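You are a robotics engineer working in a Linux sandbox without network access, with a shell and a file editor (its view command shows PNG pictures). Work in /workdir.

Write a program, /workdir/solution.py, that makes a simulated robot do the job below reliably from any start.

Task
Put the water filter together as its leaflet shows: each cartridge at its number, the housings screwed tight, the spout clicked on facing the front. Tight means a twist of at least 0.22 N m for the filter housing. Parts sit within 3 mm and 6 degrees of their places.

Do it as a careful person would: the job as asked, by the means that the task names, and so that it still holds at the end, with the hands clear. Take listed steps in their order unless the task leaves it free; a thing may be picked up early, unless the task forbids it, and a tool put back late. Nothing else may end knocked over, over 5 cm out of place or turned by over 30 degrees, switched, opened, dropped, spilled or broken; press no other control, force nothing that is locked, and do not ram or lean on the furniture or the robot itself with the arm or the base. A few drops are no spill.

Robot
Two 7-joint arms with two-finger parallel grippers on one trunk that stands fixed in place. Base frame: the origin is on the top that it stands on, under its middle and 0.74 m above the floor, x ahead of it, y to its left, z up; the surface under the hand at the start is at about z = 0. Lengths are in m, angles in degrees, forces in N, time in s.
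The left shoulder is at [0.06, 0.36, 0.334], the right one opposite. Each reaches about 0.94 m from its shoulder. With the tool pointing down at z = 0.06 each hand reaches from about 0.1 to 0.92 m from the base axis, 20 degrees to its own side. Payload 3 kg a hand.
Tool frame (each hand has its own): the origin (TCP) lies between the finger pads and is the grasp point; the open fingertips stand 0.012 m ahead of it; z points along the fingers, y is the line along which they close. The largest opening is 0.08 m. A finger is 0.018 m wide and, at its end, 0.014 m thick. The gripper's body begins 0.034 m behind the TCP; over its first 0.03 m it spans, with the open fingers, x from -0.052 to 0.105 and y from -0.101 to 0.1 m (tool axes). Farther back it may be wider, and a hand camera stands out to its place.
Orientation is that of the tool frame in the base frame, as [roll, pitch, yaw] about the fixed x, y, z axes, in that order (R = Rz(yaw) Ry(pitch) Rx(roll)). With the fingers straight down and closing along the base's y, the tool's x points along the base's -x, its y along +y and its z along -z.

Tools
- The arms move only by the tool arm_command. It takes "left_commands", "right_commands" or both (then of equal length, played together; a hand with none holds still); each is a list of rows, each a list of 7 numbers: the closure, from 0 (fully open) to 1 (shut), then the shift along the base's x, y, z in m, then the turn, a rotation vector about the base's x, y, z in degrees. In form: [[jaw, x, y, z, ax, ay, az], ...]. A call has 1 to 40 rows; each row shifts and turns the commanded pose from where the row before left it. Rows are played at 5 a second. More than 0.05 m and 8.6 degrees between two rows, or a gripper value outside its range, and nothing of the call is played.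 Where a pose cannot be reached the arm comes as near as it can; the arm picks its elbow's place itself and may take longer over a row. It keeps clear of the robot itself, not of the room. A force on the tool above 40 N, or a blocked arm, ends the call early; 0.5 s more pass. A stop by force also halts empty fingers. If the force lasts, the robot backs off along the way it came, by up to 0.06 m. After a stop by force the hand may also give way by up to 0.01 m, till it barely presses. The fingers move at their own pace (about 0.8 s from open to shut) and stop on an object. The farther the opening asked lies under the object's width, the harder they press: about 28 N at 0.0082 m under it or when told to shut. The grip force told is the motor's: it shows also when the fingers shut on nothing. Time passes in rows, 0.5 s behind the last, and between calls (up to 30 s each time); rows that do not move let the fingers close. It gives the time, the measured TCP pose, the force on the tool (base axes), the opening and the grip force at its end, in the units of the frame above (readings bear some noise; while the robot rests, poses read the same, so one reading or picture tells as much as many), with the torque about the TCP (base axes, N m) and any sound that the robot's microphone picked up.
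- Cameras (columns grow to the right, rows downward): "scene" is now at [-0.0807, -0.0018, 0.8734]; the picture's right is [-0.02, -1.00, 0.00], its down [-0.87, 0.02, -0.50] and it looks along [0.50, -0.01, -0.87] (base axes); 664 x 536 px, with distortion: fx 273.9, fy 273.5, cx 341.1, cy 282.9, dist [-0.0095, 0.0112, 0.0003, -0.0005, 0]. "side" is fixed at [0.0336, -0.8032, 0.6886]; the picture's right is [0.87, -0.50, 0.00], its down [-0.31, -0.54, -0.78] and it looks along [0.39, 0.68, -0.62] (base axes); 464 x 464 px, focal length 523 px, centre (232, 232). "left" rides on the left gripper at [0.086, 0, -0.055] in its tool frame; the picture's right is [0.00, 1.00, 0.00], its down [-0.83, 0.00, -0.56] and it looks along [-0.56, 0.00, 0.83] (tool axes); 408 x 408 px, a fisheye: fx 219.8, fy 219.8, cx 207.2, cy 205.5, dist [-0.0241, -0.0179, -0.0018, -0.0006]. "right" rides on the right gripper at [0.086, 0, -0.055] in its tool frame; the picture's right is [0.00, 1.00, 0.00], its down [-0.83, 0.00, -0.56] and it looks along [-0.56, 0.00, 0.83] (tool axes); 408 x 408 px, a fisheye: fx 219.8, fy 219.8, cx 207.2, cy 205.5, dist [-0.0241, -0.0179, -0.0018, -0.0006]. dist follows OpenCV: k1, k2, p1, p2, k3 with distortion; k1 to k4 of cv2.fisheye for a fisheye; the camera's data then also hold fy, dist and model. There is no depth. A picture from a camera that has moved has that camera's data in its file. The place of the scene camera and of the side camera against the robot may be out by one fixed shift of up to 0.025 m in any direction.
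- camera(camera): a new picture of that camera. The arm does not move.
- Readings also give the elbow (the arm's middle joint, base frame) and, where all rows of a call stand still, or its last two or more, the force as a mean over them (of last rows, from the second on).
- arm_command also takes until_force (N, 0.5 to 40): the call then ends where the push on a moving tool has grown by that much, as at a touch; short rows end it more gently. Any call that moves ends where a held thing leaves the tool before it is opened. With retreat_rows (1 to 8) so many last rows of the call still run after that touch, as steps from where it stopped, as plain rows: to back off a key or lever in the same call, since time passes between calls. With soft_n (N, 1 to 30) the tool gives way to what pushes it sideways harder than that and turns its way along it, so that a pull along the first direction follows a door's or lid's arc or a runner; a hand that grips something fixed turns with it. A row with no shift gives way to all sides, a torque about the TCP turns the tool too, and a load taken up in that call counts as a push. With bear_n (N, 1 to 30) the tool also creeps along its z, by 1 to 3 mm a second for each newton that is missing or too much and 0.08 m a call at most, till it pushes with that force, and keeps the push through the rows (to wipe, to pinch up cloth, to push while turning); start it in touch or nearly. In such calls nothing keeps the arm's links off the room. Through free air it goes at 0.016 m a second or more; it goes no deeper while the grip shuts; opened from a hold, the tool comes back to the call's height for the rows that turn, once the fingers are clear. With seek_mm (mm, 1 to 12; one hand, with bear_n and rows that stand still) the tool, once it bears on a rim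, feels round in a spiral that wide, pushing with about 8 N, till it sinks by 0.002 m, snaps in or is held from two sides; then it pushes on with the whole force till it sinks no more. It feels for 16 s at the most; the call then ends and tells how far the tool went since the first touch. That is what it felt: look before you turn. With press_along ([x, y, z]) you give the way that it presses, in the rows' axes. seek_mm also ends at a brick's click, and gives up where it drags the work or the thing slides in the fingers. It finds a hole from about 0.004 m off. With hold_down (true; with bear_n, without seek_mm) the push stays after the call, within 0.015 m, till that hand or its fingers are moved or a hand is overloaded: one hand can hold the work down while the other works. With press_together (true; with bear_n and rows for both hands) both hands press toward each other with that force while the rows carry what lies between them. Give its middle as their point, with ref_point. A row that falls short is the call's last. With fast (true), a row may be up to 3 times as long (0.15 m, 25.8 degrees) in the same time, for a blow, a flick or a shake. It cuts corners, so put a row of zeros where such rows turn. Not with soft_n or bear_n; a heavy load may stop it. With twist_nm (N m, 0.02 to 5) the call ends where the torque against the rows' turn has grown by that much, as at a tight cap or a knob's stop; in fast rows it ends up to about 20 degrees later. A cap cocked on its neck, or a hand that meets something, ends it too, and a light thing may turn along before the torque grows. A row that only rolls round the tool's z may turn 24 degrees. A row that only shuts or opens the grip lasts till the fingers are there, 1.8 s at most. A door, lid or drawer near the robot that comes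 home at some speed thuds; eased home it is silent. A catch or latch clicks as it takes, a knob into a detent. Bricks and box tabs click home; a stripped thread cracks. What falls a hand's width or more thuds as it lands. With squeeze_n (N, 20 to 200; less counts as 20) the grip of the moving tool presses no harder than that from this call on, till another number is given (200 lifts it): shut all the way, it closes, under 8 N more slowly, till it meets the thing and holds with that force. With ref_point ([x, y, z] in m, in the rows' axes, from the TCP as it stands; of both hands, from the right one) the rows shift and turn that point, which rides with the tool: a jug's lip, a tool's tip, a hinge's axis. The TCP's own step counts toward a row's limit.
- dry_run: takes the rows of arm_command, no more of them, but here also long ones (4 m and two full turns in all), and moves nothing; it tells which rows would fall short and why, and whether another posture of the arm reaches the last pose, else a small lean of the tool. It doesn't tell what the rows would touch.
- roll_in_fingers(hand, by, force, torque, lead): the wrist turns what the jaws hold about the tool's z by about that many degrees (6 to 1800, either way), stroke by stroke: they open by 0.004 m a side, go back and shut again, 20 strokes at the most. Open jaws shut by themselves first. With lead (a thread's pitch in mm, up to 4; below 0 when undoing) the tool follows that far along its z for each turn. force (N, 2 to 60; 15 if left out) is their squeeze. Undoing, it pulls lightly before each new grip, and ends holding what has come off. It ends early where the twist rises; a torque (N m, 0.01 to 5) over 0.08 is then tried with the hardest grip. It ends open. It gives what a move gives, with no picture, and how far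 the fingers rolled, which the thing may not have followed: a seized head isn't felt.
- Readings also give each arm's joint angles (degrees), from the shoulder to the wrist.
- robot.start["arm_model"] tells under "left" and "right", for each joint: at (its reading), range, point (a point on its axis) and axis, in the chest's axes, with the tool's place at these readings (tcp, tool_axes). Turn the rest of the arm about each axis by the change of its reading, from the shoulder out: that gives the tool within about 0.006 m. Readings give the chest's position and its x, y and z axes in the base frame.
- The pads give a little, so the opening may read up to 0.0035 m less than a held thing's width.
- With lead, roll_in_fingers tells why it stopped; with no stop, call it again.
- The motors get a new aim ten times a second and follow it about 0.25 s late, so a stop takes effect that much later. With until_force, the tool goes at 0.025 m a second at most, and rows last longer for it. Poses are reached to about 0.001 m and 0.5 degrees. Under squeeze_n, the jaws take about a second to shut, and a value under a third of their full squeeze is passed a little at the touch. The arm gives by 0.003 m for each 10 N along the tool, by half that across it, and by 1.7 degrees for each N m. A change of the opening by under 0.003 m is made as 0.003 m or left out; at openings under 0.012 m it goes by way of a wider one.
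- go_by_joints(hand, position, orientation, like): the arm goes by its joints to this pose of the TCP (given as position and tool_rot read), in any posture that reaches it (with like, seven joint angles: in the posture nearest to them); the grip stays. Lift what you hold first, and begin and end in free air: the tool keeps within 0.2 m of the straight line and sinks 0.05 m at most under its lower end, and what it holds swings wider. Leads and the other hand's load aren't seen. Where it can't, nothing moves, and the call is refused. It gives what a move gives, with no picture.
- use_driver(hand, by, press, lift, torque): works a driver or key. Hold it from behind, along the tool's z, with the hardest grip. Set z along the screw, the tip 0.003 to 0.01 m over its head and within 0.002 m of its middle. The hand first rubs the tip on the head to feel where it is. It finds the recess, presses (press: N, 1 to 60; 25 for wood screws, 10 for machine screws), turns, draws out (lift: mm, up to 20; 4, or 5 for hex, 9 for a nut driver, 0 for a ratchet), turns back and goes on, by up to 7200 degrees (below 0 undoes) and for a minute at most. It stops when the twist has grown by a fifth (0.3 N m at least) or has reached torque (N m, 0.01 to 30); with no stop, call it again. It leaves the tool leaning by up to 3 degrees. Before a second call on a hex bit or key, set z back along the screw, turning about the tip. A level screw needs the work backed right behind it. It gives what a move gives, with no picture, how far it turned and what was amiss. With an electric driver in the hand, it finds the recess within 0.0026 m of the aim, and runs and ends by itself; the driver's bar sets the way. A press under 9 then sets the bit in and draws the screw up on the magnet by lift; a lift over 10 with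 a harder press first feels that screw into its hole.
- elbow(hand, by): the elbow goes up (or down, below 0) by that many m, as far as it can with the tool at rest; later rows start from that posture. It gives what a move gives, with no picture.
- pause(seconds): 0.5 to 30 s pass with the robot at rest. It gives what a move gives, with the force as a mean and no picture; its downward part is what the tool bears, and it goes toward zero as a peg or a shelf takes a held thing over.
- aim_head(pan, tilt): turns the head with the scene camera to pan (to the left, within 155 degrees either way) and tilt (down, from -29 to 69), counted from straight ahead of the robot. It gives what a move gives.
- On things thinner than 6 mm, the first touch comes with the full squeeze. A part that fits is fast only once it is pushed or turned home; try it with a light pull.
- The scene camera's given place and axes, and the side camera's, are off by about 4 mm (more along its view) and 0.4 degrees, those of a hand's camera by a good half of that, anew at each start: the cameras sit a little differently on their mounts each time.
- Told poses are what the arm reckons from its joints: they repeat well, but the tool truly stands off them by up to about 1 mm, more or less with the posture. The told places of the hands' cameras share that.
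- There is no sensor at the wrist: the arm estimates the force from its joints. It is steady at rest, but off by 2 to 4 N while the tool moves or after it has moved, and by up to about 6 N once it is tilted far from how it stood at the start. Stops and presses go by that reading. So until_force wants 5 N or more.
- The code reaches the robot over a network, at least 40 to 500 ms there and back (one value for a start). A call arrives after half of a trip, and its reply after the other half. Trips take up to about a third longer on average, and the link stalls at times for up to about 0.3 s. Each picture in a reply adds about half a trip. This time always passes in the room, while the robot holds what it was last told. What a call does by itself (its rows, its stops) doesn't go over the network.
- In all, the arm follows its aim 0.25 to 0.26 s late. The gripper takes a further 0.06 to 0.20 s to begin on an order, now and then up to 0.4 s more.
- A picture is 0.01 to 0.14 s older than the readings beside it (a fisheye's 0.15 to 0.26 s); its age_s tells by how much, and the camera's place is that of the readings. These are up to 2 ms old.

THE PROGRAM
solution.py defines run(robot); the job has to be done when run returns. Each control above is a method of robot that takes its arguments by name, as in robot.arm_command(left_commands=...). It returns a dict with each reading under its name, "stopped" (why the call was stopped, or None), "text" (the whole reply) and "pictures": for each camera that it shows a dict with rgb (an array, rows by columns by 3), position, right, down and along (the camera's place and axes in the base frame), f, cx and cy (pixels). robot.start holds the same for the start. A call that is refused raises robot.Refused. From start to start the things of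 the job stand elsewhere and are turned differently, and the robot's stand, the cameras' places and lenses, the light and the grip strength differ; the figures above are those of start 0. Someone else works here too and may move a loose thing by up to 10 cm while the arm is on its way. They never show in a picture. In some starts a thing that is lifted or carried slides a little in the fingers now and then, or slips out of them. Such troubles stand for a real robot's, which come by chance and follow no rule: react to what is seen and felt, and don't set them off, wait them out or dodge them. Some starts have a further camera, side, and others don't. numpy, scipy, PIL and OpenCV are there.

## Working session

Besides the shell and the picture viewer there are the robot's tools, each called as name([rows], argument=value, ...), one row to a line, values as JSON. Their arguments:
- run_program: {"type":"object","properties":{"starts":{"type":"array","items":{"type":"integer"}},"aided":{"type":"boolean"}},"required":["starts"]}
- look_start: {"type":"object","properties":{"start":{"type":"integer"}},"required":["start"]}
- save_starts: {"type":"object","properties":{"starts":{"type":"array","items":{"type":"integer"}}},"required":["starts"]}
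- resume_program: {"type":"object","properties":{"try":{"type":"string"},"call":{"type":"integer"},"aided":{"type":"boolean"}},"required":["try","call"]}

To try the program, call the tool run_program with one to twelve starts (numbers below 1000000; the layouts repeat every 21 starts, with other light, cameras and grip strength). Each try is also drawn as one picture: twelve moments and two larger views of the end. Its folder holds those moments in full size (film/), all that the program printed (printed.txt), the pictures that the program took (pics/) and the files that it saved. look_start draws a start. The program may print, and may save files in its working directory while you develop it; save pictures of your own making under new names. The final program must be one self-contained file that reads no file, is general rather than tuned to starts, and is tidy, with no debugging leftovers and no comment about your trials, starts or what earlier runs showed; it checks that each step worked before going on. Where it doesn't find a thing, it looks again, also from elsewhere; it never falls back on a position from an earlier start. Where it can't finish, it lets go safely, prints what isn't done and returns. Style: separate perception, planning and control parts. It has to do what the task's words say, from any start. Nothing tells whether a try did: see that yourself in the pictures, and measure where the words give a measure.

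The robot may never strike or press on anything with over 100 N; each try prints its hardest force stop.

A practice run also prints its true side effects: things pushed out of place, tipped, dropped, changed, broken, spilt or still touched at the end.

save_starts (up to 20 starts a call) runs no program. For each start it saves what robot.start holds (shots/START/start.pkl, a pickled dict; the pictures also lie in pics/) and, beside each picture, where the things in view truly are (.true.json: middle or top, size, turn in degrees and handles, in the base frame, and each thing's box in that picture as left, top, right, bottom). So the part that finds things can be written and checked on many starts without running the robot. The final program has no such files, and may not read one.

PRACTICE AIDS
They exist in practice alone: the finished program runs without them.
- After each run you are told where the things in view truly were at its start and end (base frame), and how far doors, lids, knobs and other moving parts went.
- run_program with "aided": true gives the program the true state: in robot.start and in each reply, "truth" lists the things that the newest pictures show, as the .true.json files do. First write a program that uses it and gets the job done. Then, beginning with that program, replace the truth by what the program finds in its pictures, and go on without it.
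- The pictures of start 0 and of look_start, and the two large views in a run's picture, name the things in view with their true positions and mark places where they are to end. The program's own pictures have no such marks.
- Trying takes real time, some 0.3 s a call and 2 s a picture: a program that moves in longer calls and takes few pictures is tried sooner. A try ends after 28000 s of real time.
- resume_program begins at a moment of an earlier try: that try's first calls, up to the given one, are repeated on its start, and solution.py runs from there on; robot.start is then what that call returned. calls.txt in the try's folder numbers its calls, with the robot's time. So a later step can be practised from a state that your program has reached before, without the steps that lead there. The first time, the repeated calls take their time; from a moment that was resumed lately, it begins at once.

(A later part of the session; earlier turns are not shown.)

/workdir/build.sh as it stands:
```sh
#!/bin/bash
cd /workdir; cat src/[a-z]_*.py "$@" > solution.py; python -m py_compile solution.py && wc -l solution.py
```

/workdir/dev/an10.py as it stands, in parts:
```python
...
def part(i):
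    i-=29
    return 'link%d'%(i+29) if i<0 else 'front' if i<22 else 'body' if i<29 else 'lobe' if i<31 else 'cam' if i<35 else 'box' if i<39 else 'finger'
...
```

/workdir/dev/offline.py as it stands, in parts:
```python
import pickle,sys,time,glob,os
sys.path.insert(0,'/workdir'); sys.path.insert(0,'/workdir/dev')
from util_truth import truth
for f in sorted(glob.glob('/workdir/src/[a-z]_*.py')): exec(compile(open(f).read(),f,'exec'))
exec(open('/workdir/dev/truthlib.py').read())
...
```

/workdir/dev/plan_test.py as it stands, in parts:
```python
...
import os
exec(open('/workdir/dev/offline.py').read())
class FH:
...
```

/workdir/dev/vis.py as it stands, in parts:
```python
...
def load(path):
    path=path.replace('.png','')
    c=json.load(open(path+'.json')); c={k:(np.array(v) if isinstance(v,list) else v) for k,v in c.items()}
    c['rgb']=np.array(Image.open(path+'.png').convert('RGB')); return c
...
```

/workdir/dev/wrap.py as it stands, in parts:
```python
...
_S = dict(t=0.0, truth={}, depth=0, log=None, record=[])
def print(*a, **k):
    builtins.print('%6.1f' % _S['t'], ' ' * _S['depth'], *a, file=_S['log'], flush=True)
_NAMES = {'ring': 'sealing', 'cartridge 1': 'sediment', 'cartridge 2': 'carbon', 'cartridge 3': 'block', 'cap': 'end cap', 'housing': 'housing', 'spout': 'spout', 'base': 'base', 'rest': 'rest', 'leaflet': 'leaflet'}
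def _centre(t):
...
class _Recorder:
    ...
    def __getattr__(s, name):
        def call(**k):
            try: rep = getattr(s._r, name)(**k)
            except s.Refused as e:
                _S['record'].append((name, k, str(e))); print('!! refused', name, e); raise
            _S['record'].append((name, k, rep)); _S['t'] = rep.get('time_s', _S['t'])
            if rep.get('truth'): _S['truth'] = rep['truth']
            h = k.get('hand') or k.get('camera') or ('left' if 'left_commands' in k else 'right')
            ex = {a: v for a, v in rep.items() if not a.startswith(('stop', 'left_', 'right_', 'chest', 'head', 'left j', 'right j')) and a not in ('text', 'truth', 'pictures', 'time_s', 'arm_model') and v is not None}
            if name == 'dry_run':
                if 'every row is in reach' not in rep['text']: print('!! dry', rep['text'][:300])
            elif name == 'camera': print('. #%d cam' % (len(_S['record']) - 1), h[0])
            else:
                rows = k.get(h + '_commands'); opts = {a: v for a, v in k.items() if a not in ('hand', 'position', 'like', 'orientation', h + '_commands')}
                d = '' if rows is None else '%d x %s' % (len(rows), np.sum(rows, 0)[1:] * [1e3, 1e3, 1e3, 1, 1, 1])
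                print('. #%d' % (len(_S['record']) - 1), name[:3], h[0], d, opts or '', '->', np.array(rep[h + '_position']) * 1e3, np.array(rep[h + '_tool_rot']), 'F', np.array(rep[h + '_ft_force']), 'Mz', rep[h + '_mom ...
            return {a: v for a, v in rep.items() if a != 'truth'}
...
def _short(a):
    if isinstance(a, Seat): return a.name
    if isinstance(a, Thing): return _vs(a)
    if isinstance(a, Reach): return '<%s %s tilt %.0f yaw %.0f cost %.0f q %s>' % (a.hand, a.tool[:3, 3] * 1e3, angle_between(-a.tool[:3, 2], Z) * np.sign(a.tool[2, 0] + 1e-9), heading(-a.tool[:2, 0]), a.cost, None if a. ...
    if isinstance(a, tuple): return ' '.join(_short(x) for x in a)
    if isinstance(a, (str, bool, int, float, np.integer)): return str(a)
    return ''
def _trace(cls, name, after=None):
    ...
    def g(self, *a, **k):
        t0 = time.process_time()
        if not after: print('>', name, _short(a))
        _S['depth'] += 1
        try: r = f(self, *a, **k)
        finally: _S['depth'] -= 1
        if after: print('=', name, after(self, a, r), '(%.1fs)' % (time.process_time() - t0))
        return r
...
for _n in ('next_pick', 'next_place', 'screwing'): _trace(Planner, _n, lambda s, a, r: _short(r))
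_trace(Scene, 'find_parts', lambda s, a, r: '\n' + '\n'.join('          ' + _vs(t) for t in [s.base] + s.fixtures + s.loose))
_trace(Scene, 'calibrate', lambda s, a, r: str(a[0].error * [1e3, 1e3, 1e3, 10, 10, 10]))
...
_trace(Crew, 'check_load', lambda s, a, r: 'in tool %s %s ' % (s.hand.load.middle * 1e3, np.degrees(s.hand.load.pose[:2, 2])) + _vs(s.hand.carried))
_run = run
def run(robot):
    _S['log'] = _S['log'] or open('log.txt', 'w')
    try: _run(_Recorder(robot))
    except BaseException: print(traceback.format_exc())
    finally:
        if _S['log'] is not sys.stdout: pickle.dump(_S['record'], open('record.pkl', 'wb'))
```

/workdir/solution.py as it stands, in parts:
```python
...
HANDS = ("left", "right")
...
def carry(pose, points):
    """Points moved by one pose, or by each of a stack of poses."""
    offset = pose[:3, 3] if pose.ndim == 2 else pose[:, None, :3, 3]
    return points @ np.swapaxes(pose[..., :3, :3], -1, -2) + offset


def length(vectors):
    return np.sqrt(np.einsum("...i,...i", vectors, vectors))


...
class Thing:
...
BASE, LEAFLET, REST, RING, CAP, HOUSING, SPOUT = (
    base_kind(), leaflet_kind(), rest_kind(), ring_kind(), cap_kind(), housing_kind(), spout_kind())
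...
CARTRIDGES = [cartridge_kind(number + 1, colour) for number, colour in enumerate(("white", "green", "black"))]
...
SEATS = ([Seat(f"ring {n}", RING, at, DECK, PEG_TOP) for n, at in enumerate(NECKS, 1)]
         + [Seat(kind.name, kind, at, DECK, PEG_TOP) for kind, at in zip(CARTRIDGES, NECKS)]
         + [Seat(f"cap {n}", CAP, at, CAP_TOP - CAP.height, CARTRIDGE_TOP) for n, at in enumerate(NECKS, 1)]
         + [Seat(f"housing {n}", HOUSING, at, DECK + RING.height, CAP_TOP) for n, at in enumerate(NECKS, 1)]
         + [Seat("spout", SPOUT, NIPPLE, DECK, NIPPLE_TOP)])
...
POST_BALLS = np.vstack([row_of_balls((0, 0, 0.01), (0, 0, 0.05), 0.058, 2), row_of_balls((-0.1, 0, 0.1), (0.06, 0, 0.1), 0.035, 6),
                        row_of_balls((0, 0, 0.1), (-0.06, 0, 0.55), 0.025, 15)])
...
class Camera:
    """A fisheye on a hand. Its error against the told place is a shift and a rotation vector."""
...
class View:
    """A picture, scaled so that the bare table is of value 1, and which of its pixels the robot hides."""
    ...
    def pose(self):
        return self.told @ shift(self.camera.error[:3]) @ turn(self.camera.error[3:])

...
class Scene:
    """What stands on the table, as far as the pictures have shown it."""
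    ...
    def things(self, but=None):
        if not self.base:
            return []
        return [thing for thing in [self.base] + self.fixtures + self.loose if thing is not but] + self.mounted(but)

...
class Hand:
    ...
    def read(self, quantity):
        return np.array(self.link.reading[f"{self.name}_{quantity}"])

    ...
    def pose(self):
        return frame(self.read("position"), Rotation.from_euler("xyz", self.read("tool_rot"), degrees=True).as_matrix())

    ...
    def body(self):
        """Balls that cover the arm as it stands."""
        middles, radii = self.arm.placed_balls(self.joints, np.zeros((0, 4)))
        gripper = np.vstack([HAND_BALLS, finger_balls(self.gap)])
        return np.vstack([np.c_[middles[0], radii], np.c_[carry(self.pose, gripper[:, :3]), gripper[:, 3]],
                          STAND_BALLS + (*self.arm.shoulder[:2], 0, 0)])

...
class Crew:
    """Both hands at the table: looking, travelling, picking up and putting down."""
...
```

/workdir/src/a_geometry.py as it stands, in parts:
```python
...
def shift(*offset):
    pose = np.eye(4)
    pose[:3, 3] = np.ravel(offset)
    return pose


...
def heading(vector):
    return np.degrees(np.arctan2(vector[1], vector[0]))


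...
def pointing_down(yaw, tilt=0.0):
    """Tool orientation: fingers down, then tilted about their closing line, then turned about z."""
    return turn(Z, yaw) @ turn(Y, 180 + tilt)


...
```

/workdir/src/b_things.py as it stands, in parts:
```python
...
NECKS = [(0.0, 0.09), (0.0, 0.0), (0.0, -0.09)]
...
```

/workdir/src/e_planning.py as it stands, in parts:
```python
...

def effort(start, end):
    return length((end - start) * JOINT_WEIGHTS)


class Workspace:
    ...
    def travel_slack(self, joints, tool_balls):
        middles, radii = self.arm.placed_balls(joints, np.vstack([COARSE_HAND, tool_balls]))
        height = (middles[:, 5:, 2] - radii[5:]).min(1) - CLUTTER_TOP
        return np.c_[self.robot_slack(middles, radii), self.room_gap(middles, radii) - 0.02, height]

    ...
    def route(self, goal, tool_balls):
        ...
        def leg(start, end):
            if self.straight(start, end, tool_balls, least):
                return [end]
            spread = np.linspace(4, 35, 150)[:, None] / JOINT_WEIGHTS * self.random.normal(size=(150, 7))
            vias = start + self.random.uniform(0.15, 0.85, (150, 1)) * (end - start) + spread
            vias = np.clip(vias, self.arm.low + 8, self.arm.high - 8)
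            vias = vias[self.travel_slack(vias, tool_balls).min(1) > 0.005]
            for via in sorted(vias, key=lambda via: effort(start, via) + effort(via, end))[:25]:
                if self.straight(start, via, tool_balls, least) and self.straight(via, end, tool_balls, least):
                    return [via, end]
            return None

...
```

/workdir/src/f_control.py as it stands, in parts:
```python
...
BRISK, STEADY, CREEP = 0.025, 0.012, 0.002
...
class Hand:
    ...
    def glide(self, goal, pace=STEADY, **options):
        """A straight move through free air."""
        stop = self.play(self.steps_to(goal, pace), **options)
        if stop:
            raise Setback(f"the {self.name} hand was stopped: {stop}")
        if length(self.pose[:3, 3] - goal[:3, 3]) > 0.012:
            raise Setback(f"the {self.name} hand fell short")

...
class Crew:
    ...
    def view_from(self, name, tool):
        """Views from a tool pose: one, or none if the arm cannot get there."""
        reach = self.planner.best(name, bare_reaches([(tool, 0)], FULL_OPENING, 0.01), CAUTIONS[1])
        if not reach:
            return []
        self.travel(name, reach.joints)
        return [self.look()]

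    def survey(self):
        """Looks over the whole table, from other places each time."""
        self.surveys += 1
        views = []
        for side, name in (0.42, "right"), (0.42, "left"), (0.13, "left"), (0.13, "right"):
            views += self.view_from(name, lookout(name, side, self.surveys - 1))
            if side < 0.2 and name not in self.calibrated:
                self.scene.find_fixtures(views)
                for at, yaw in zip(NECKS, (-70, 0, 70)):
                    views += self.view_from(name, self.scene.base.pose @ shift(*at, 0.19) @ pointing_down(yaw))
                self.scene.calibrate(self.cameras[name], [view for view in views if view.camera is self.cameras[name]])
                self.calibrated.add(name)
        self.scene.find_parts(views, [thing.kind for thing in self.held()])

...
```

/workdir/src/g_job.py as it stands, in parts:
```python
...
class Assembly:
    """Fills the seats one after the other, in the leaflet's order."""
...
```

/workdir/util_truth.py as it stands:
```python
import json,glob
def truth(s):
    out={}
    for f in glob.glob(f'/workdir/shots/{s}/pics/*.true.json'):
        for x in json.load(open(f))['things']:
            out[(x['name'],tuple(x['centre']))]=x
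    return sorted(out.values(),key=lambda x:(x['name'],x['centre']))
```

```bash
cd /workdir && ls runs | tail -3 && wc -l runs/021_start0/log.txt && cut -c1-230 runs/021_start0/log.txt | sed -n 1,110p
```

```text
020_start24
020_start27
021_start0
524 runs/021_start0/log.txt
   1.5  . #1 arm l 4 x [ 0.   0.  79.8  0.   0.   0. ]  -> [575.6 212.5 380.4] [-180.    0. -180.] F [ 0.7 -0.9  0.1] Mz -0.12 gap 80.1 0.0  
   3.1  . #2 arm r 5 x [  0.    0.  124.5   0.    0.    0. ]  -> [ 565.1 -215.1  380. ] [-180.    0. -180.] F [-0.7 -0.2  0.6] Mz -0.04 gap 80.1 0.0  
   3.1  > complete ring 1
   3.1   > survey 
   4.6    . #3 go_ l   -> [459.2 420.2 359.6] [-179.7  -21.6  179.8] F [-0.2  0.1 -0.1] Mz -0.01 gap 80.1 0.1  
   6.0    . #4 go_ r   -> [ 459.7 -420.5  369.9] [-180.   -21.6 -179.9] F [-1.4 -0.2  0.9] Mz 0.13 gap 80.1 0.0  
   6.0    . #5 cam r
   6.0    . #6 cam l
   8.9    . #7 go_ l   -> [460.1 131.1 369.7] [-179.8  -22.2 -179.9] F [ 0.4 -0.2 -0.1] Mz 0.01 gap 80.1 0.2  
   8.9    . #8 cam l
  12.8    . #9 go_ l   -> [366.3  11.8 199. ] [180.    0.1 109.9] F [ 0.8 -0.1  0.5] Mz -0.17 gap 80.1 0.1  
  12.8    . #10 cam l
  15.9    . #11 go_ l   -> [367.2 -78.1 199.2] [-180.    0. -180.] F [-1.1  0.  -0.2] Mz 0.0 gap 80.1 0.0  
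  15.9    . #12 cam l
  20.1    . #13 go_ l   -> [ 325.1 -117.1  140.5] [-170.5   -1.9   28.6] F [-0.4 -0.7  0.1] Mz -0.14 gap 80.1 0.1  
  23.9    . #14 go_ l   -> [ 366.6 -168.3  199.5] [-179.9   -0.1 -110. ] F [ 0.1  0.1 -0.2] Mz -0.01 gap 80.1 0.1  
  23.9    . #15 cam l
  23.9    = calibrate [ 0.3  2.  -3.7 -1.9  1.   0.5] (0.2s)
  27.6    . #16 go_ l   -> [514.3 164.1 195.5] [-149.    -4.4   30.1] F [-0.2 -0.6  0.9] Mz -0.23 gap 80.1 0.1  
  30.7    . #17 go_ l   -> [460.7 420.1 360.3] [-180.   -21.9 -179.9] F [ 0.7 -0.2  0. ] Mz -0.23 gap 80.1 0.0  
  33.0    . #18 go_ r   -> [ 459.4 -131.   370.1] [180.  -21.8 179.8] F [-0.5  1.2  0.9] Mz 0.13 gap 80.1 0.2  
  33.0    . #19 cam r
  38.1    . #20 go_ r   -> [410.6 -82.3 231. ] [160.6 -24.9 -89.3] F [-0.5  0.7  0.8] Mz 0.17 gap 80.1 0.1  
  40.4    . #21 go_ r   -> [331.  -10.3 164.2] [151.3   6.6  -1.7] F [-0.2 -0.5  1.5] Mz 0.08 gap 80.1 0.1  
  43.5    . #22 go_ r   -> [369.   11.5 199.5] [-179.9   -0.1  110.2] F [-2.1  0.1 -0.8] Mz -0.06 gap 80.1 0.2  
  43.5    . #23 cam r
  47.3    . #24 go_ r   -> [459.1  17.1 232.3] [-177.4    0.1  -32.4] F [-1.2  0.   0.6] Mz 0.0 gap 80.1 0.1  
  49.6    . #25 go_ r   -> [399.4 -28.6 187.5] [ 178.8   -4.  -104.3] F [-0.2  1.1  0.3] Mz 0.1 gap 80.1 0.0  
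  51.9    . #26 go_ r   -> [369.2 -77.9 199.3] [ 180.    0. -180.] F [-1.4  1.4  0.5] Mz 0.04 gap 80.1 0.0  
  51.9    . #27 cam r
  54.9    . #28 go_ r   -> [ 369.2 -167.9  199. ] [ 179.8    0.  -110. ] F [-1.7  1.5  0.9] Mz -0.01 gap 80.1 0.0  
  54.9    . #29 cam r
  54.9    = calibrate [ 1.6 -0.9  2.5 -4.5  2.7  2.6] (0.2s)
  54.9    = find_parts 
          base at [369.5 -93.3  29.3] lean 0.0 yaw -0.1 | err [-0.5 -0.3 -0.7] true tilt 0 yaw 0.0
          leaflet at [600.5 -43.1 132.7] lean 0.0 yaw -2.5 | err [-94.5   2.9  -0.3] true tilt 0 yaw -2.0
          rest at [438.5 163.8   8.9] lean 0.0 yaw -3.5 | err [-1.5 -0.2 -0.1] true tilt 0 yaw -3.0
          housing at [ 529.1 -291.1   51.8] lean 0.0 | err [-0.9 -0.1 -0.2] true tilt 0
          housing at [ 407.8 -342.8   25.7] lean 90.0 | err [-1.2 -0.8 -0.3] true tilt 90
          housing at [ 241.4 -227.9   51.8] lean 0.0 | err [-0.6  0.1 -0.2] true tilt 0
          cap at [ 372.8 -506.4    7. ] lean 0.0 | err [-2.2 -0.4  0. ] true tilt 0
          cap at [ 234.  -395.8    7. ] lean 0.0 | err [-2.   0.2 -0. ] true tilt 0
          cap at [ 475.5 -433.     6.9] lean 0.0 | err [-2.5 -1.  -0.1] true tilt 0
          ring at [367.2 168.1  20.6] lean 0.0 | err [-0.8  0.1 -0.4] true tilt 0
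          ring at [438.9 163.9  20.5] lean 0.0 | err [-1.1 -0.1 -0.5] true tilt 0
          ring at [511.1 159.3  20.5] lean 0.0 | err [-0.9  0.3 -0.5] true tilt 0
          cartridge 2 at [290.5 143.6  47.5] lean 0.0 | err [-0.5  0.6 -0.5] true tilt 0
          cartridge 3 at [490.3 347.8  47.6] lean 0.0 | err [-1.7 -0.2 -0.4] true tilt 0
          cartridge 1 at [ 19.7 589.6  16.8] lean 90.0 | err [-342.3  286.6  -31.2] true tilt 0
          spout at [563.2 609.6  31.5] lean 0.0 yaw 78.6 | err [ 57.2 662.6   0.5] true tilt 0 yaw -36.0 (17.3s)
  54.9   = next_pick <left [527.7 175.9  30.5] tilt 0 yaw -45 cost 270 q [  6.   6.  15. 136.  -3.  38. -22.]> (3.3s)
  54.9   > pick_up <left [527.7 175.9  30.5] tilt 0 yaw -45 cost 270 q [  6.   6.  15. 136.  -3.  38. -22.]>
  77.5    . #30 arm l 1 x [0. 0. 0. 0. 0. 0.]  -> [460.7 419.9 360.2] [-180.   -21.9 -180. ] F [1.3 0.6 0.1] Mz -0.1 gap 14.5 0.1  
  79.5    . #31 go_ r   -> [ 459.9 -420.7  360.1] [ 180.   -22.1 -179.9] F [-0.7  1.1  0.7] Mz 0.26 gap 80.1 0.1  
  81.6    . #32 go_ l   -> [527.9 175.5 180. ] [179.9  -0.1 135.1] F [ 0.4 -0.4  0. ] Mz -0.08 gap 14.5 0.1  
  81.6    . #34 cam l
  81.6    = track ring at [510.7 159.7  20.6] lean 0.0 | err [-1.3  0.7 -0.4] true tilt 0 (0.1s)
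  84.9    . #35 arm l 10 x [  -0.6    0.8 -109.4   -0.1   -0.    -0.1]  -> [527.1 176.6  71.8] [-180.     0.   135.2] F [-0.2 -0.1  0.6] Mz 0.1 gap 14.5 0.0  
  84.9    . #36 cam l
  84.9    = track ring at [510.1 159.7  20.6] lean 0.0 | err [-1.9  0.7 -0.4] true tilt 0 (0.1s)
  87.2    . #37 arm l 6 x [ -0.4  -0.3 -34.2  -0.   -0.   -0.2]  -> [526.2 176.7  37.7] [180.   -0.1 134.7] F [-0.3  0.6  0.8] Mz -0.1 gap 14.5 0.0  
  90.5    . #38 arm l 13 x [  0.   0. -12.   0.   0.   0.] {'until_force': 5} -> [527.  176.8  30.4] [180.   -0.1 134.7] F [-0.7 -0.8 -0.6] Mz -0.06 gap 14.5 0.7 STOP stopped in row 13 (left hand): the force on the tool changed by
  91.3    . #39 arm l 1 x [-0.2 -0.4  0.6 -0.1 -0.1  0.2]  -> [527.  176.8  30.3] [180.   -0.1 134.7] F [-0.3 -0.6 -1. ] Mz -0.08 gap 14.5 0.1  
  92.2    . #40 arm l 1 x [-0.2 -0.4  0.7 -0.1 -0.1  0.2]  -> [526.  175.9  31.3] [-179.6    0.3  135.2] F [-0.8 -0.1  0.6] Mz -0.15 gap 14.5 0.1  
  93.0    . #41 arm l 1 x [ 0.6  0.3 -0.1  0.4 -0.1 -0.2]  -> [526.4 176.4  30.8] [180.   -0.1 135.2] F [0.4 0.5 0.4] Mz -0.09 gap 14.5 0.0  
  93.9    . #42 arm l 1 x [ 0.3 -0.1  0.3 -0.1 -0.1 -0.2]  -> [526.6 176.2  31.8] [179.6   0.3 134.7] F [ 0.4 -0.8  0.3] Mz -0.08 gap 14.5 0.1  
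  95.7    . #43 arm l 1 x [0. 0. 0. 0. 0. 0.] {'squeeze_n': 20} -> [526.6 176.2  31.5] [179.6   0.3 134.7] F [ 0.3 -0.5  0.6] Mz -0.07 gap 5.3 17.1  
  98.3    . #44 arm l 10 x [ -0.  -0. 150.   0.   0.   0.]  -> [527.  176.  181.3] [179.7   0.2 134.7] F [-1.  -0.5 -0.5] Mz -0.14 gap 5.3 16.5  
  98.3    . #45 cam l
  98.3    = check_load in tool [  0.9 -23.7  11.7] [0.4 1.5] ring at [509.6 160.  169.5] lean 1.3 | err [-1.4  0.  -0.5] true tilt 0 (0.1s)
  98.3   = next_place <left [392.5  16.9  78.2] tilt 2 yaw -75 cost 154 q [ 17.   2.  29. 141.  -4.  37. -26.]> True (0.1s)
  98.3   > insert ring 1 <left [392.5  16.9  78.2] tilt 2 yaw -75 cost 154 q [ 17.   2.  29. 141.  -4.  37. -26.]>
 100.1    . #46 go_ l   -> [391.9  15.9 185.2] [178.5  -0.6 104.7] F [0.  0.4 0.1] Mz -0.1 gap 5.3 17.4  
 100.1    . #48 cam l
 100.1    = check_load in tool [  0.5 -23.5  13.2] [1.9 1.5] ring at [369.4  10.7 171.3] lean 1.3 | err [-1.6 -0.3 -1.7] true tilt 1 (0.1s)
 100.1    = track_base base at [369.6 -92.8  29.3] lean 0.0 yaw 0.0 | err [-0.4  0.2 -0.7] true tilt 0 yaw 0.0 (0.0s)
 102.9    . #49 arm l 8 x [  0.2   1.4 -89.5   1.3   0.3  -0. ]  -> [393.1  18.2  94.6] [178.7  -1.6 104.6] F [-0.2  0.   0.9] Mz -0.06 gap 5.3 16.3  
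 102.9    . #50 cam l
 102.9    = check_load in tool [  0.1 -23.7  11.7] [1.6 1. ] ring at [370.3  12.7  82.4] lean 0.3 | err [-0.7 -0.3 -0.6] true tilt 2 (0.1s)
 102.9    = track_base base at [369.2 -93.2  29.4] lean 0.0 yaw -0.1 | err [-0.8 -0.2 -0.6] true tilt 0 yaw 0.0 (0.0s)
 105.1    . #51 arm l 5 x [ -0.9  -0.7 -20.1  -0.1   0.3   0. ]  -> [392.4  18.2  75.7] [178.7  -1.6 104.6] F [0.8 0.4 0.5] Mz -0.03 gap 5.3 17.3  
 105.9    . #52 arm l 1 x [-0.2 -0.6 -0.9 -0.1  0.2  0. ]  -> [391.2  17.1  74.8] [179.2  -1.7 104.6] F [0.1 0.2 0.9] Mz 0.04 gap 5.3 16.8  
 106.8    . #53 arm l 1 x [ 0.8  0.3 -0.2 -0.1 -0.2 -0. ]  -> [392.   17.1  74.7] [178.7  -1.6 104.6] F [-0.2 -0.2  0.5] Mz 0.01 gap 5.3 16.9  
 108.1    . #54 arm l 1 x [0. 0. 0. 0. 0. 0.]  -> [392.2  17.3  74.5] [178.7  -1.6 104.6] F [-0.1  0.   0.5] Mz 0.0 gap 10.2 0.0  
 109.6    . #55 arm l 4 x [-1.3 -2.9 87.5  0.   0.   0. ]  -> [390.8  15.  161.7] [178.7  -1.6 104.6] F [0.1 0.2 0.2] Mz -0.14 gap 10.2 0.1  
 109.6   > secure ring 1
 109.6    . #56 cam l
 109.6    = track_base base at [369.3 -92.8  29.4] lean 0.0 yaw -0.0 | err [-0.7  0.2 -0.6] true tilt 0 yaw 0.0 (0.0s)
 109.6    = inspect off [ 0.2  0.2 -0.1] ring at [369.6  12.5  39.8] lean 2.4 | err [-0.4  0.5 -1.2] true tilt 0 (0.2s)
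 109.6  > complete ring 2
 109.6   = next_pick <left [422.3 147.2  30.5] tilt 0 yaw -45 cost 244 q [ 13.  -7.  17. 152.   4.  35. -17.]> (2.8s)
 109.6   > pick_up <left [422.3 147.2  30.5] tilt 0 yaw -45 cost 244 q [ 13.  -7.  17. 152.   4.  35. -17.]>
 114.3    . #57 arm l 1 x [0. 0. 0. 0. 0. 0.]  -> [391.1  15.1 161.7] [178.7  -1.6 104.6] F [ 0.1 -0.1  0.7] Mz -0.15 gap 14.3 0.1  
 115.7    . #58 go_ l   -> [422.6 147.1 180.7] [-179.9   -0.1  135.2] F [0.5 0.  0.7] Mz 0.09 gap 14.3 0.1  
 115.7    . #60 cam l
 115.7    = track ring at [438.7 164.2  20.6] lean 0.0 | err [-1.3  0.2 -0.4] true tilt 0 (0.1s)
 119.0    . #61 arm l 10 x [  -0.5    0.5 -110.1    0.    -0.1   -0.2]  -> [422.5 147.3  70.8] [-180.    -0.2  135. ] F [ 0.5 -0.7  0.2] Mz -0.05 gap 14.3 0.1  
 119.0    . #62 cam l
 119.0    = track ring at [438.6 164.4  20.7] lean 0.0 | err [-1.4  0.4 -0.3] true tilt 0 (0.1s)
 121.2    . #63 arm l 6 x [ -0.5   0.5 -33.1  -0.1  -0.1  -0.1]  -> [421.9 147.7  38.1] [179.7   0.2 134.9] F [-0.7  0.4  0.7] Mz 0.07 gap 14.3 0.1  
 124.3    . #64 arm l 13 x [  0.   0. -12.   0.   0.   0.] {'until_force': 5} -> [422.  147.6  30.2] [179.7   0.2 134.9] F [-0.2 -1.3  0.7] Mz 0.04 gap 14.3 0.0 STOP stopped in row 12 (left hand): the force on the tool changed by 
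 125.2    . #65 arm l 1 x [-0.   0.1  0.6 -0.1  0.3  0. ]  -> [422.1 147.6  30.3] [-179.6    0.2  134.9] F [-0.2 -0.2  0.3] Mz 0.17 gap 14.3 0.0  
 126.1    . #66 arm l 1 x [-0.1  0.1  0.6  0.3 -0.1  0. ]  -> [422.3 147.7  31.3] [-180.    -0.2  134.9] F [ 0.  -0.4 -0.2] Mz -0.06 gap 14.3 0.1  
 127.4    . #67 arm l 1 x [0. 0. 0. 0. 0. 0.] {'squeeze_n': 20} -> [422.3 147.6  31.3] [-180.    -0.2  134.9] F [-0.1 -0.4 -0.2] Mz -0.03 gap 4.9 27.4  
 130.1    . #68 arm l 10 x [ -0.  -0. 150.   0.   0.   0.]  -> [421.4 148.1 181.6] [-180.    -0.2  134.9] F [0.7 0.2 0. ] Mz -0.01 gap 4.9 17.2  
 130.1    . #69 cam l
 130.1    = check_load in tool [-0.1 23.3 12.4] [ 0.9 -1.7] ring at [438.  164.5 169.2] lean 1.9 | err [-0.   0.5 -1.8] true tilt 0 (0.1s)
 130.1   = next_place <left [349.4 -66.2  79. ] tilt 2 yaw -120 cost 159 q [ 33.   8.  22. 132.  -5.  42. -61.]> True (0.1s)
 130.1   > insert ring 2 <left [349.4 -66.2  79. ] tilt 2 yaw -120 cost 159 q [ 33.   8.  22. 132.  -5.  42. -61.]>
 132.4    . #70 go_ l   -> [349.5 -66.3 185.7] [-178.4   -1.    60. ] F [1.4 0.8 0.5] Mz -0.07 gap 5.1 17.2  
```

```bash
cd /workdir && cat > dev/brief.sh <<'EOF'
#!/bin/bash
# the log without the single calls, but with stops
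grep -vE '^ *[0-9.]+ +\. #' "$1/log.txt" | sed -E 's/ q \[[^]]*\]//; s/ +/ /g' | grep -vE "> (pick_up|insert|secure|lower)|track_base" | cut -c1-${2:-170}
EOF
chmod +x dev/brief.sh; dev/brief.sh runs/021_start0 | sed -n 30,200p | grep -v "^ \(base\|leaflet\|rest\|housing\|cap\|ring\) at"
```

```text
 109.6 > complete ring 2
 109.6 = next_pick <left [422.3 147.2 30.5] tilt 0 yaw -45 cost 244> (2.8s)
 115.7 = track ring at [438.7 164.2 20.6] lean 0.0 | err [-1.3 0.2 -0.4] true tilt 0 (0.1s)
 119.0 = track ring at [438.6 164.4 20.7] lean 0.0 | err [-1.4 0.4 -0.3] true tilt 0 (0.1s)
 130.1 = check_load in tool [-0.1 23.3 12.4] [ 0.9 -1.7] ring at [438. 164.5 169.2] lean 1.9 | err [-0. 0.5 -1.8] true tilt 0 (0.1s)
 130.1 = next_place <left [349.4 -66.2 79. ] tilt 2 yaw -120 cost 159> True (0.1s)
 132.4 = check_load in tool [-1.3 23.1 13. ] [ 0.8 -2.4] ring at [368.7 -78.6 172. ] lean 0.8 | err [-0.3 -0.6 -2. ] true tilt 2 (0.1s)
 135.4 = check_load in tool [-1.6 22.9 12.9] [ 1.2 -2.2] ring at [369. -77.7 81.9] lean 0.8 | err [-1. -0.7 -2.1] true tilt 3 (0.1s)
 143.3 = inspect off [-0.3 0.7 7.6] ring at [368.8 -76.8 47.4] lean 20.6 | err [-1.2 -0.8 -2.6] true tilt 20 (0.2s)
 143.3 > smooth ring 2 ring at [-0.3 0.7 10.1] lean 20.7 | err [-370.3 -11.3 -30.9] true tilt 0 0
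 161.2 = inspect off [-0. 1.6 10. ] ring at [369.2 -75.7 49.8] lean 19.6 | err [-0.8 0.3 -0.2] true tilt 21 (0.2s)
 161.2 > smooth ring 2 ring at [-0. 1.6 12.5] lean 19.7 | err [-370. -11.4 -28.5] true tilt 0 1
 176.8 = inspect off [-0.4 0.3 5.8] ring at [369. -77. 45.6] lean 6.0 | err [-1. 0. -1.4] true tilt 10 (0.2s)
 176.8 > smooth ring 2 ring at [-0.4 0.3 8.3] lean 6.0 | err [-370.4 -12.7 -32.7] true tilt 0 2
 189.3 = inspect off [ 0.1 -0.1 -0.2] ring at [369.7 -77.2 39.5] lean 3.2 | err [-0.3 0.8 -1.5] true tilt 0 (0.2s)
 189.3 > complete ring 3
 189.3 = next_pick <left [387.5 156.4 30.6] tilt 0 yaw -120 cost 285> (2.4s)
 195.7 = track ring at [367. 168.4 20.6] lean 0.0 | err [-1. 0.4 -0.4] true tilt 0 (0.1s)
 199.1 = track ring at [367.5 168.4 20.7] lean 0.0 | err [-0.5 0.4 -0.3] true tilt 0 (0.1s)
 214.0 = check_load in tool [ 0.1 -23.6 10.6] [1.6 0.2] ring at [367.8 168.4 171. ] lean 1.2 | err [-0.2 0.4 -0. ] true tilt 0 (0.1s)
 214.0 = next_place <left [ 393.1 -167.5 76.3] tilt 2 yaw -90 cost 218> True (0.1s)
 218.0 = check_load in tool [ 0.4 -23.6 10.5] [1.5 1. ] ring at [ 369.7 -167.1 172.2] lean 0.8 | err [-0.3 0.9 -0.8] true tilt 1 (0.1s)
 221.0 = check_load in tool [ 0.6 -23.7 9.9] [1.7 0.8] ring at [ 369. -166.6 82.7] lean 0.2 | err [-1. 1.4 -0.3] true tilt 2 (0.1s)
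 229.1 = inspect off [-0.1 0.4 0.9] ring at [ 369. -167.1 40.8] lean 2.7 | err [-1. -0.1 -0.2] true tilt 0 (0.2s)
 229.1 > complete cartridge 1
 229.1 = next_pick <left [ 51.3 589.6 18.9] tilt 45 yaw -0 cost 301> (1.5s)
 236.2 cartridge 1: the cartridge 1 is no longer where it was
 236.2 > recover 
 236.2 > survey 
 253.8 = find_parts 
 cartridge 2 at [290.2 143.1 47.5] lean 0.0 | err [-0.8 0.1 -0.5] true tilt 0
 cartridge 3 at [490.5 347.5 47.5] lean 0.0 | err [-1.5 -0.5 -0.5] true tilt 0
 cartridge 1 at [360.1 302.6 47.4] lean 0.0 | err [-1.9 -0.4 -0.6] true tilt 0
 spout at [504.9 -53.1 31.5] lean 0.0 yaw -37.0 | err [-1.1 -0.1 0.5] true tilt 0 yaw -36.0 (7.4s)
 253.8 = next_pick <left [360.8 302.2 81.8] tilt 15 yaw -30 cost 192> (1.8s)
 266.9 = track cartridge 1 at [360.1 302.8 47.4] lean 0.0 | err [-1.9 -0.2 -0.6] true tilt 0 (0.3s)
 270.5 = track cartridge 1 at [359.9 303.4 47.3] lean 0.0 | err [-2.1 0.4 -0.7] true tilt 0 (0.3s)
 278.8 = check_load in tool [-7.8 -0.5 32.6] [15.1 0.1] cartridge 1 at [394.7 284.2 197.6] lean 0.3 | err [-1.3 1.2 0.6] true tilt 0 (0.1s)
 278.8 = next_place <left [370.4 11.6 118.4] tilt 15 yaw -75 cost 64> True (0.1s)
 280.8 = check_load in tool [-7.8 -0.5 32.6] [15.1 0.1] cartridge 1 at [368.7 11.3 217.1] lean 0.2 | err [-1.3 0.3 0.1] true tilt 0 (0.2s)
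 283.8 = check_load in tool [-7.8 -0.5 32.6] [15.1 0.1] cartridge 1 at [370.7 15.4 126.9] lean 0.3 | err [-0.3 1.4 -0.1] true tilt 0 (0.2s)
 298.2 = inspect None (0.2s)
 298.2 cartridge 1: the part is not on its seat
 298.2 > recover 
 298.2 > survey 
 311.4 = find_parts 
 cartridge 2 at [291.9 143.7 47.5] lean 0.0 | err [ 0.9 0.7 -0.5] true tilt 0
 cartridge 3 at [489.9 347.7 47.4] lean 0.0 | err [-2.1 -0.3 -0.6] true tilt 0
 spout at [505.3 -51.5 31.5] lean 0.0 yaw -34.5 | err [-0.7 1.5 0.5] true tilt 0 yaw -36.0 (7.6s)
 311.4 cartridge 1: no cartridge 1 is within reach
 311.4 > recover 
 311.4 > survey 
 333.1 = find_parts 
 cartridge 2 at [290.3 143.5 47.5] lean 0.0 | err [-0.7 0.5 -0.5] true tilt 0
 cartridge 3 at [489.9 347.3 47.5] lean 0.0 | err [-2.1 -0.7 -0.5] true tilt 0
 spout at [48.4 5.2 12.8] lean 94.0 yaw 156.9 | err [-457.6 58.2 -18.2] true tilt 0 yaw -36.0 (7.6s)
 333.1 cartridge 1: no cartridge 1 is within reach
 333.1 > recover 
 333.1 > survey 
 350.0 = find_parts 
 cartridge 2 at [290.7 143.4 47.5] lean 0.0 | err [-0.3 0.4 -0.5] true tilt 0
 cartridge 3 at [489.7 348. 47.5] lean 0.0 | err [-2.3 0. -0.5] true tilt 0
 spout at [52.2 8.6 12.8] lean 94.0 yaw 158.2 | err [-453.8 61.6 -18.2] true tilt 0 yaw -36.0 (7.6s)
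 350.0 cartridge 1: no cartridge 1 is within reach
 350.0 > recover 
 350.0 > survey 
 373.5 = find_parts 
 cartridge 2 at [290.8 143.3 47.4] lean 0.0 | err [-0.2 0.3 -0.6] true tilt 0
 cartridge 3 at [490.9 347.4 47.5] lean 0.0 | err [-1.1 -0.6 -0.5] true tilt 0
 cartridge 1 at [-35.1 589.1 16.8] lean 90.0 | err [-405.1 577.1 -69.2] true tilt 0
 spout at [506.5 -53.7 31.5] lean 0.0 yaw -36.4 | err [ 0.5 -0.7 0.5] true tilt 0 yaw -36.0 (7.0s)
 373.5 = next_pick <left [ -3.5 588.7 18.9] tilt 45 yaw -1 cost 345> (2.9s)
 389.9 cartridge 1: the cartridge 1 is no longer where it was
 389.9 > recover 
 389.9 > survey 
 407.6 = find_parts 
 cartridge 2 at [290.9 142.9 47.5] lean 0.0 | err [-0.1 -0.1 -0.5] true tilt 0
 cartridge 3 at [489.1 348. 47.4] lean 0.0 | err [-2.9 0. -0.6] true tilt 0
 spout at [504.2 -51.9 31.5] lean 0.0 yaw -32.8 | err [-1.8 1.1 0.5] true tilt 0 yaw -36.0 (7.3s)
 407.6 cartridge 1: no cartridge 1 is within reach
 407.6 > recover 
 407.6 > survey 
 429.8 = find_parts 
 cartridge 2 at [290.7 143.8 47.5] lean 0.0 | err [-0.3 0.8 -0.5] true tilt 0
 cartridge 3 at [490.1 347.8 47.5] lean 0.0 | err [-1.9 -0.2 -0.5] true tilt 0
 cartridge 1 at [ 0. 598.2 16.8] lean 90.0 | err [-370. 586.2 -69.2] true tilt 0
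 spout at [49.7 -0.3 12.8] lean 94.0 yaw -151.1 | err [-456.3 52.7 -18.2] true tilt 0 yaw -36.0 (7.1s)
 429.8 = next_pick <left [ 31.6 597.4 18.9] tilt 45 yaw -2 cost 283> (1.4s)
 443.4 cartridge 1: the cartridge 1 is no longer where it was
 443.4 > recover 
 443.4 > survey 
 453.8 = find_parts 
 cartridge 2 at [290.7 143.4 47.5] lean 0.0 | err [-0.3 0.4 -0.5] true tilt 0
 cartridge 3 at [490. 347.5 47.5] lean 0.0 | err [-2. -0.5 -0.5] true tilt 0
 spout at [558.5 615.5 31.5] lean 0.0 yaw -100.9 | err [ 52.5 668.5 0.5] true tilt 0 yaw -36.0 (7.3s)
 453.8 cartridge 1: no cartridge 1 is within reach
 453.8 > recover 
 453.8 > survey 
 476.1 = find_parts 
```

```bash
cd /workdir && python - <<'EOF'
p='dev/wrap.py'
s=open(p).read()
s=s.replace("_run = run\n",'''_S['looks'] = []; _S['stack'] = []
_look = Crew.look
def _look2(s):
    v = _look(s); pack = lambda ts: [(t.kind.name, t.pose.copy()) for t in ts]
    _S['looks'].append(dict(index=len(_S['record']) - 1, hand=s.hand.name, tool=s.hand.pose, body=np.vstack([h.body() for h in s.hands.values()] + [POST_BALLS]),
        error=s.cameras[s.hand.name].error.copy(), base=pack([s.scene.base] if s.scene.base else []), fixtures=pack(s.scene.fixtures), loose=pack(s.scene.loose), held=pack(s.held()),
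        filled=[SEATS.index(x) for x in s.scene.filled], stack=list(_S['stack']), survey=s.surveys, readings={k: v for k, v in s.link.reading.items() if k.startswith(HANDS)}))
    return v
Crew.look = _look2
_run = run
''')
s=s.replace("""        _S['depth'] += 1
        try: r = f(self, *a, **k)
        finally: _S['depth'] -= 1
""","""        _S['depth'] += 1; _S['stack'].append(name + ' ' + (a[0].name if a and isinstance(a[0], Seat) else a[0].part.kind.name if a and isinstance(a[0], Reach) and a[0].part else ''))
        try: r = f(self, *a, **k)
        finally: _S['depth'] -= 1; _S['stack'].pop()
""")
s=s.replace("pickle.dump(_S['record'], open('record.pkl', 'wb'))","pickle.dump((_S['record'], _S['looks']), open('record.pkl', 'wb'))")
s=s.replace("if not after: print('>', name, _short(a))","if not after: print('>', name, _short(a[:1] if name in ('smooth', 'press') else a))")
open(p,'w').write(s)
EOF
cat > dev/replay.py <<'EOF'
import sys,pickle,os
rec=pickle.load(open(sys.argv[1]+'/record.pkl','rb'))
exec(open('/workdir/solution.py').read())
class Fake:
    class Refused(Exception): pass
    start=rec[0][2]; i=0
    def __getattr__(s,name):
        def call(**k):
            Fake.i+=1; n,kk,rep=rec[Fake.i]; assert n==name,(n,name)
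            if isinstance(rep,str): raise s.Refused(rep)
            return rep
        return call
os.chdir('/tmp'); run(Fake())
EOF
./build.sh dev/wrap.py && OPENBLAS_NUM_THREADS=1 timeout 550 python dev/replay.py runs/021_start0 && tail -3 /tmp/log.txt | cut -c1-200 && cp /tmp/record.pkl runs/021_start0/record.pkl; ls -la runs/021_start0; df -h /workdir | tail -1
cat > dev/rec.py <<'EOF'
exec(open('/workdir/dev/offline.py').read())
KINDS={k.name:k for k in [BASE,LEAFLET,REST,RING,CAP,HOUSING,SPOUT]+CARTRIDGES}
NAMES={'ring':'sealing','cartridge 1':'sediment','cartridge 2':'carbon','cartridge 3':'block','cap':'end cap','housing':'housing','spout':'spout','base':'base','rest':'rest','leaflet':'leaflet'}
def centre(t):
    if t.kind is SPOUT: return carry(t.pose,np.array([-0.0245,0,0.0315]))
    if t.kind is BASE: return carry(t.pose,np.array([0,-0.0152,0.03]))
    if t.kind is LEAFLET: return carry(t.pose,np.array([0.0965,0,0.133]))
    return t.middle
class Run:
    def __init__(s,path):
        s.path=path; s.record,s.looks=pickle.load(open(path+'/record.pkl','rb'))
        s.cams={h:Camera(s.record[0][2]['pictures'][h]) for h in HANDS}
        for l in s.looks: s.cams[l['hand']].error=l['error']
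        s.by={l['index']:l for l in s.looks}
    def un(s,ts): return [Thing(KINDS[n],p.copy()) for n,p in ts]
    def scene(s,i):
        l=s.by[i]; sc=Scene(); b=s.un(l['base']); sc.base=b[0] if b else None
        sc.fixtures=s.un(l['fixtures']); sc.loose=s.un(l['loose']); sc.filled=[SEATS[k] for k in l['filled']]; return sc
    def held(s,i): return s.un(s.by[i]['held'])
    def raw(s,i): return s.record[i][2]['pictures'][s.by[i]['hand']]
    def view(s,i):
        l=s.by[i]; v=View(s.raw(i),s.cams[l['hand']],l['body'],s.scene(i).things()+s.held(i)); v.index=i; return v
    def truth(s,i): return s.record[i][2].get('truth') or []
    def tagged(s,word,survey=None): return [l['index'] for l in s.looks if l['stack'] and word in l['stack'][-1] and survey in (None,l['survey'])]
    def err(s,t,idx):
        c=[x for i in np.atleast_1d(idx) for x in s.truth(i) if NAMES[t.kind.name] in x['name']]
        if not c: return np.full(3,np.nan),None
        x=min(c,key=lambda x:length(np.array(x['centre'])-centre(t))); return (centre(t)-x['centre'])*1e3,x
def sheet(ims,cols=3,name='v/a.png'):
    h=max(i.shape[0] for i in ims); w=max(i.shape[1] for i in ims); rows=-(-len(ims)//cols); out=np.zeros((rows*h,cols*w,3),np.uint8)
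    for k,i in enumerate(ims): out[k//cols*h:k//cols*h+i.shape[0],k%cols*w:k%cols*w+i.shape[1]]=i
    cv2.imwrite('/workdir/'+name,out[...,::-1])
def label(im,text): im=np.ascontiguousarray(im); cv2.putText(im,text,(3,14),0,0.45,(0,255,255),1,cv2.LINE_AA); return im
EOF
cat > /tmp/t.py <<'EOF'
exec(open('/workdir/dev/rec.py').read())
R=Run('runs/021_start0'); I=R.tagged('survey',1); J=R.tagged('secure cartridge')+R.tagged('insert cartridge')
sheet([label(R.raw(i)['rgb'].copy(),str(i)) for i in I[:6]+J])
EOF
OPENBLAS_NUM_THREADS=1 python /tmp/t.py
```

```text
1960 solution.py
 495.4   . #286 go_ l   -> [306.4 574.7 274.5] [ 171.5  -34.  -170.8] F [ 0.7 -0.1 -0.9] Mz 0.0 gap 52.0 0.1  
 497.1   . #287 go_ l   -> [460.9 419.6 360.3] [179.8 -22.2 180. ] F [0.3 0.9 0.6] Mz 0.04 gap 52.0 0.1  
 497.1  Not done: cartridge 1, cartridge 2, cartridge 3, cap 1, cap 2, cap 3, housing 1, housing 2, housing 3, spout
total 43384
drwxr-xr-x  4 agent agent     4096 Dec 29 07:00 .
drwxr-xr-x 33 agent agent     4096 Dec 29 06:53 ..
-rw-r--r--  1 agent agent     6378 Jan  1  1970 calls.txt
drwxr-xr-x  2 agent agent     4096 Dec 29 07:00 film
-rw-r--r--  1 agent agent  1178126 Jan  1  1970 film.png
-rw-r--r--  1 agent agent    50137 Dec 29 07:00 log.txt
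drwxr-xr-x  2 agent agent     4096 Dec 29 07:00 pics
-rw-r--r--  1 agent agent        0 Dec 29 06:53 printed.txt
-rw-r--r--  1 agent agent 43059518 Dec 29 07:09 record.pkl
-rw-r--r--  1 agent agent    98823 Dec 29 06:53 solution.py
/dev/vda        252G  1.9G   80G   3% /
```

View /workdir/v/a.png

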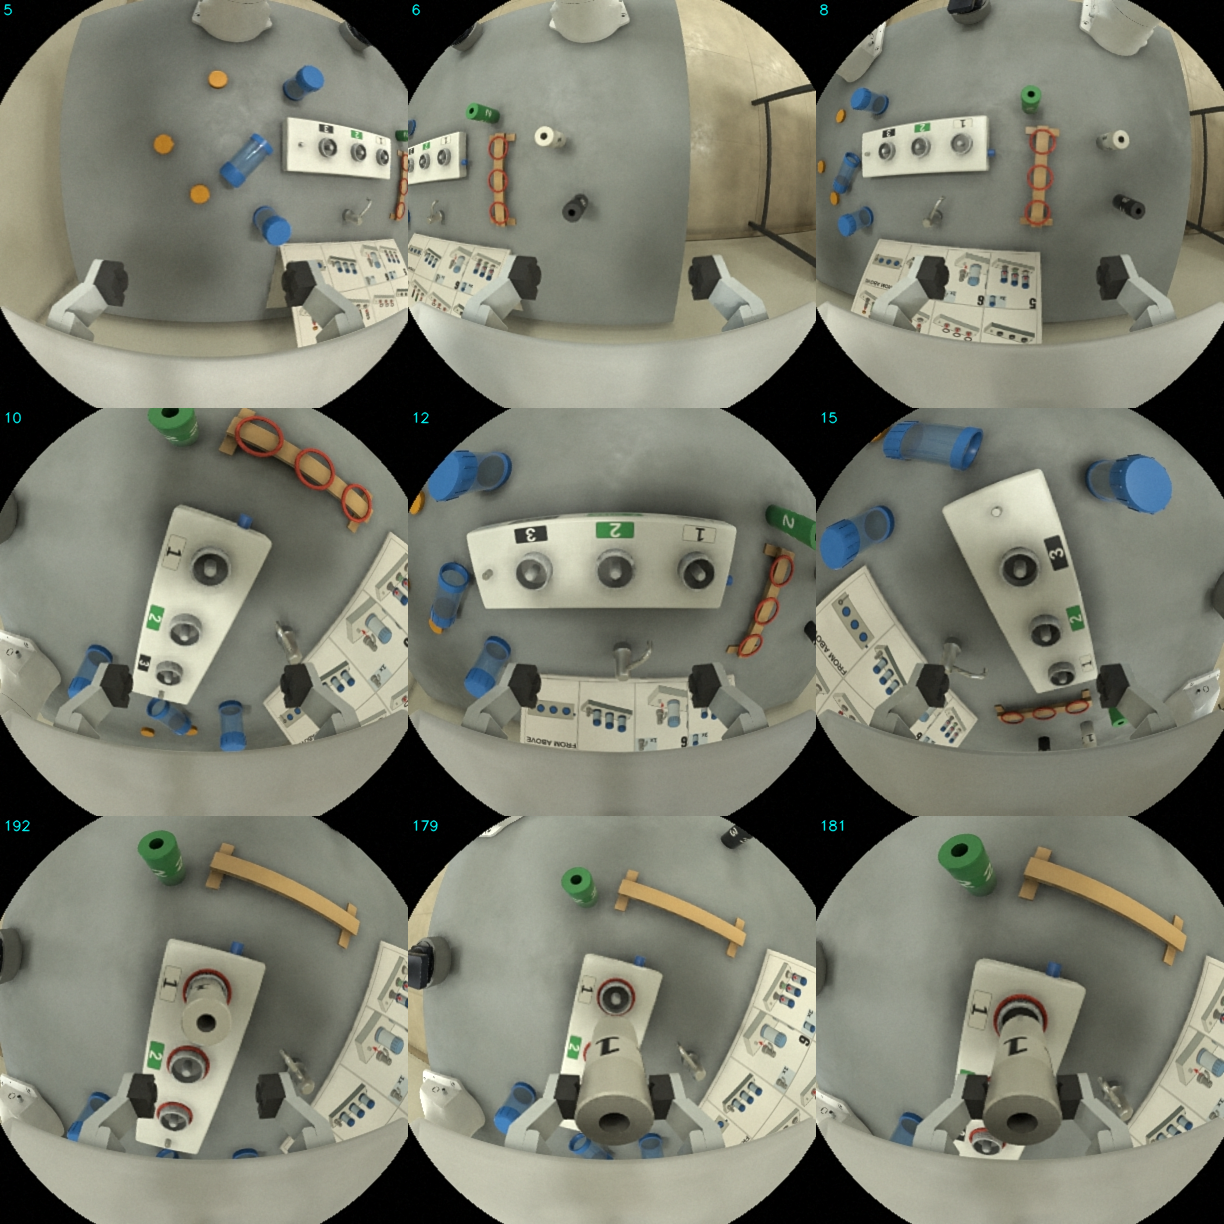

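```bash
cd /workdir && cat > dev/sub.py <<'EOF'
import glob
def sub(old, new, count=1):
    hits=[p for p in sorted(glob.glob('/workdir/src/[a-z]_*.py')) if old in open(p).read()]
    assert len(hits)==1, (hits, old)
    s=open(hits[0]).read(); assert count!=1 or s.count(old)==1, ('ambiguous', old); open(hits[0],'w').write(s.replace(old,new))
def between(start, end, new):
    hits=[p for p in sorted(glob.glob('/workdir/src/[a-z]_*.py')) if start in open(p).read()]
    assert len(hits)==1, (hits, start)
    s=open(hits[0]).read(); assert s.count(start)==1,('ambiguous',start); i=s.index(start); j=s.index(end,i+len(start)) if end else len(s)
    open(hits[0],'w').write(s[:i]+new+s[j:])
EOF
python - <<'EOF'
exec(open('/workdir/dev/sub.py').read())
sub('''            vias = vias[self.travel_slack(vias, tool_balls).min(1) > 0.005]
''','''            vias = vias[(self.travel_slack(vias, tool_balls) > (0.005, 0.005, 0.04)).all(1)]
''')
sub('''                for at, yaw in zip(NECKS, (-70, 0, 70)):
                    views += self.view_from(name, self.scene.base.pose @ shift(*at, 0.19) @ pointing_down(yaw))
''','''                for tool in base_lookouts(self.scene.base, self.hands[name].arm):
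                    views += self.view_from(name, tool)
''')
sub('''def effort(start, end):''','''def base_lookouts(base, arm):
    """Tool poses close above the base from which the camera sees it from three sides."""
    ahead = heading(base.middle - arm.shoulder)
    return [base.pose @ shift(*at, 0.18) @ pointing_down(ahead + yaw) for at, yaw in zip(NECKS, (45, -25, -95))]


def effort(start, end):''')
EOF
cat > dev/only_survey.py <<'EOF'
def _only(self):
    for hand in self.crew.hands.values(): hand.glide(shift(0, 0, max(0.38 - hand.pose[2, 3], 0)) @ hand.pose, BRISK)
    Scene.find_parts = lambda *a: None
    self.crew.survey(); self.crew.survey()
Assembly.carry_out = _only
EOF
./build.sh dev/wrap.py dev/only_survey.py
```

```text
1971 solution.py
```

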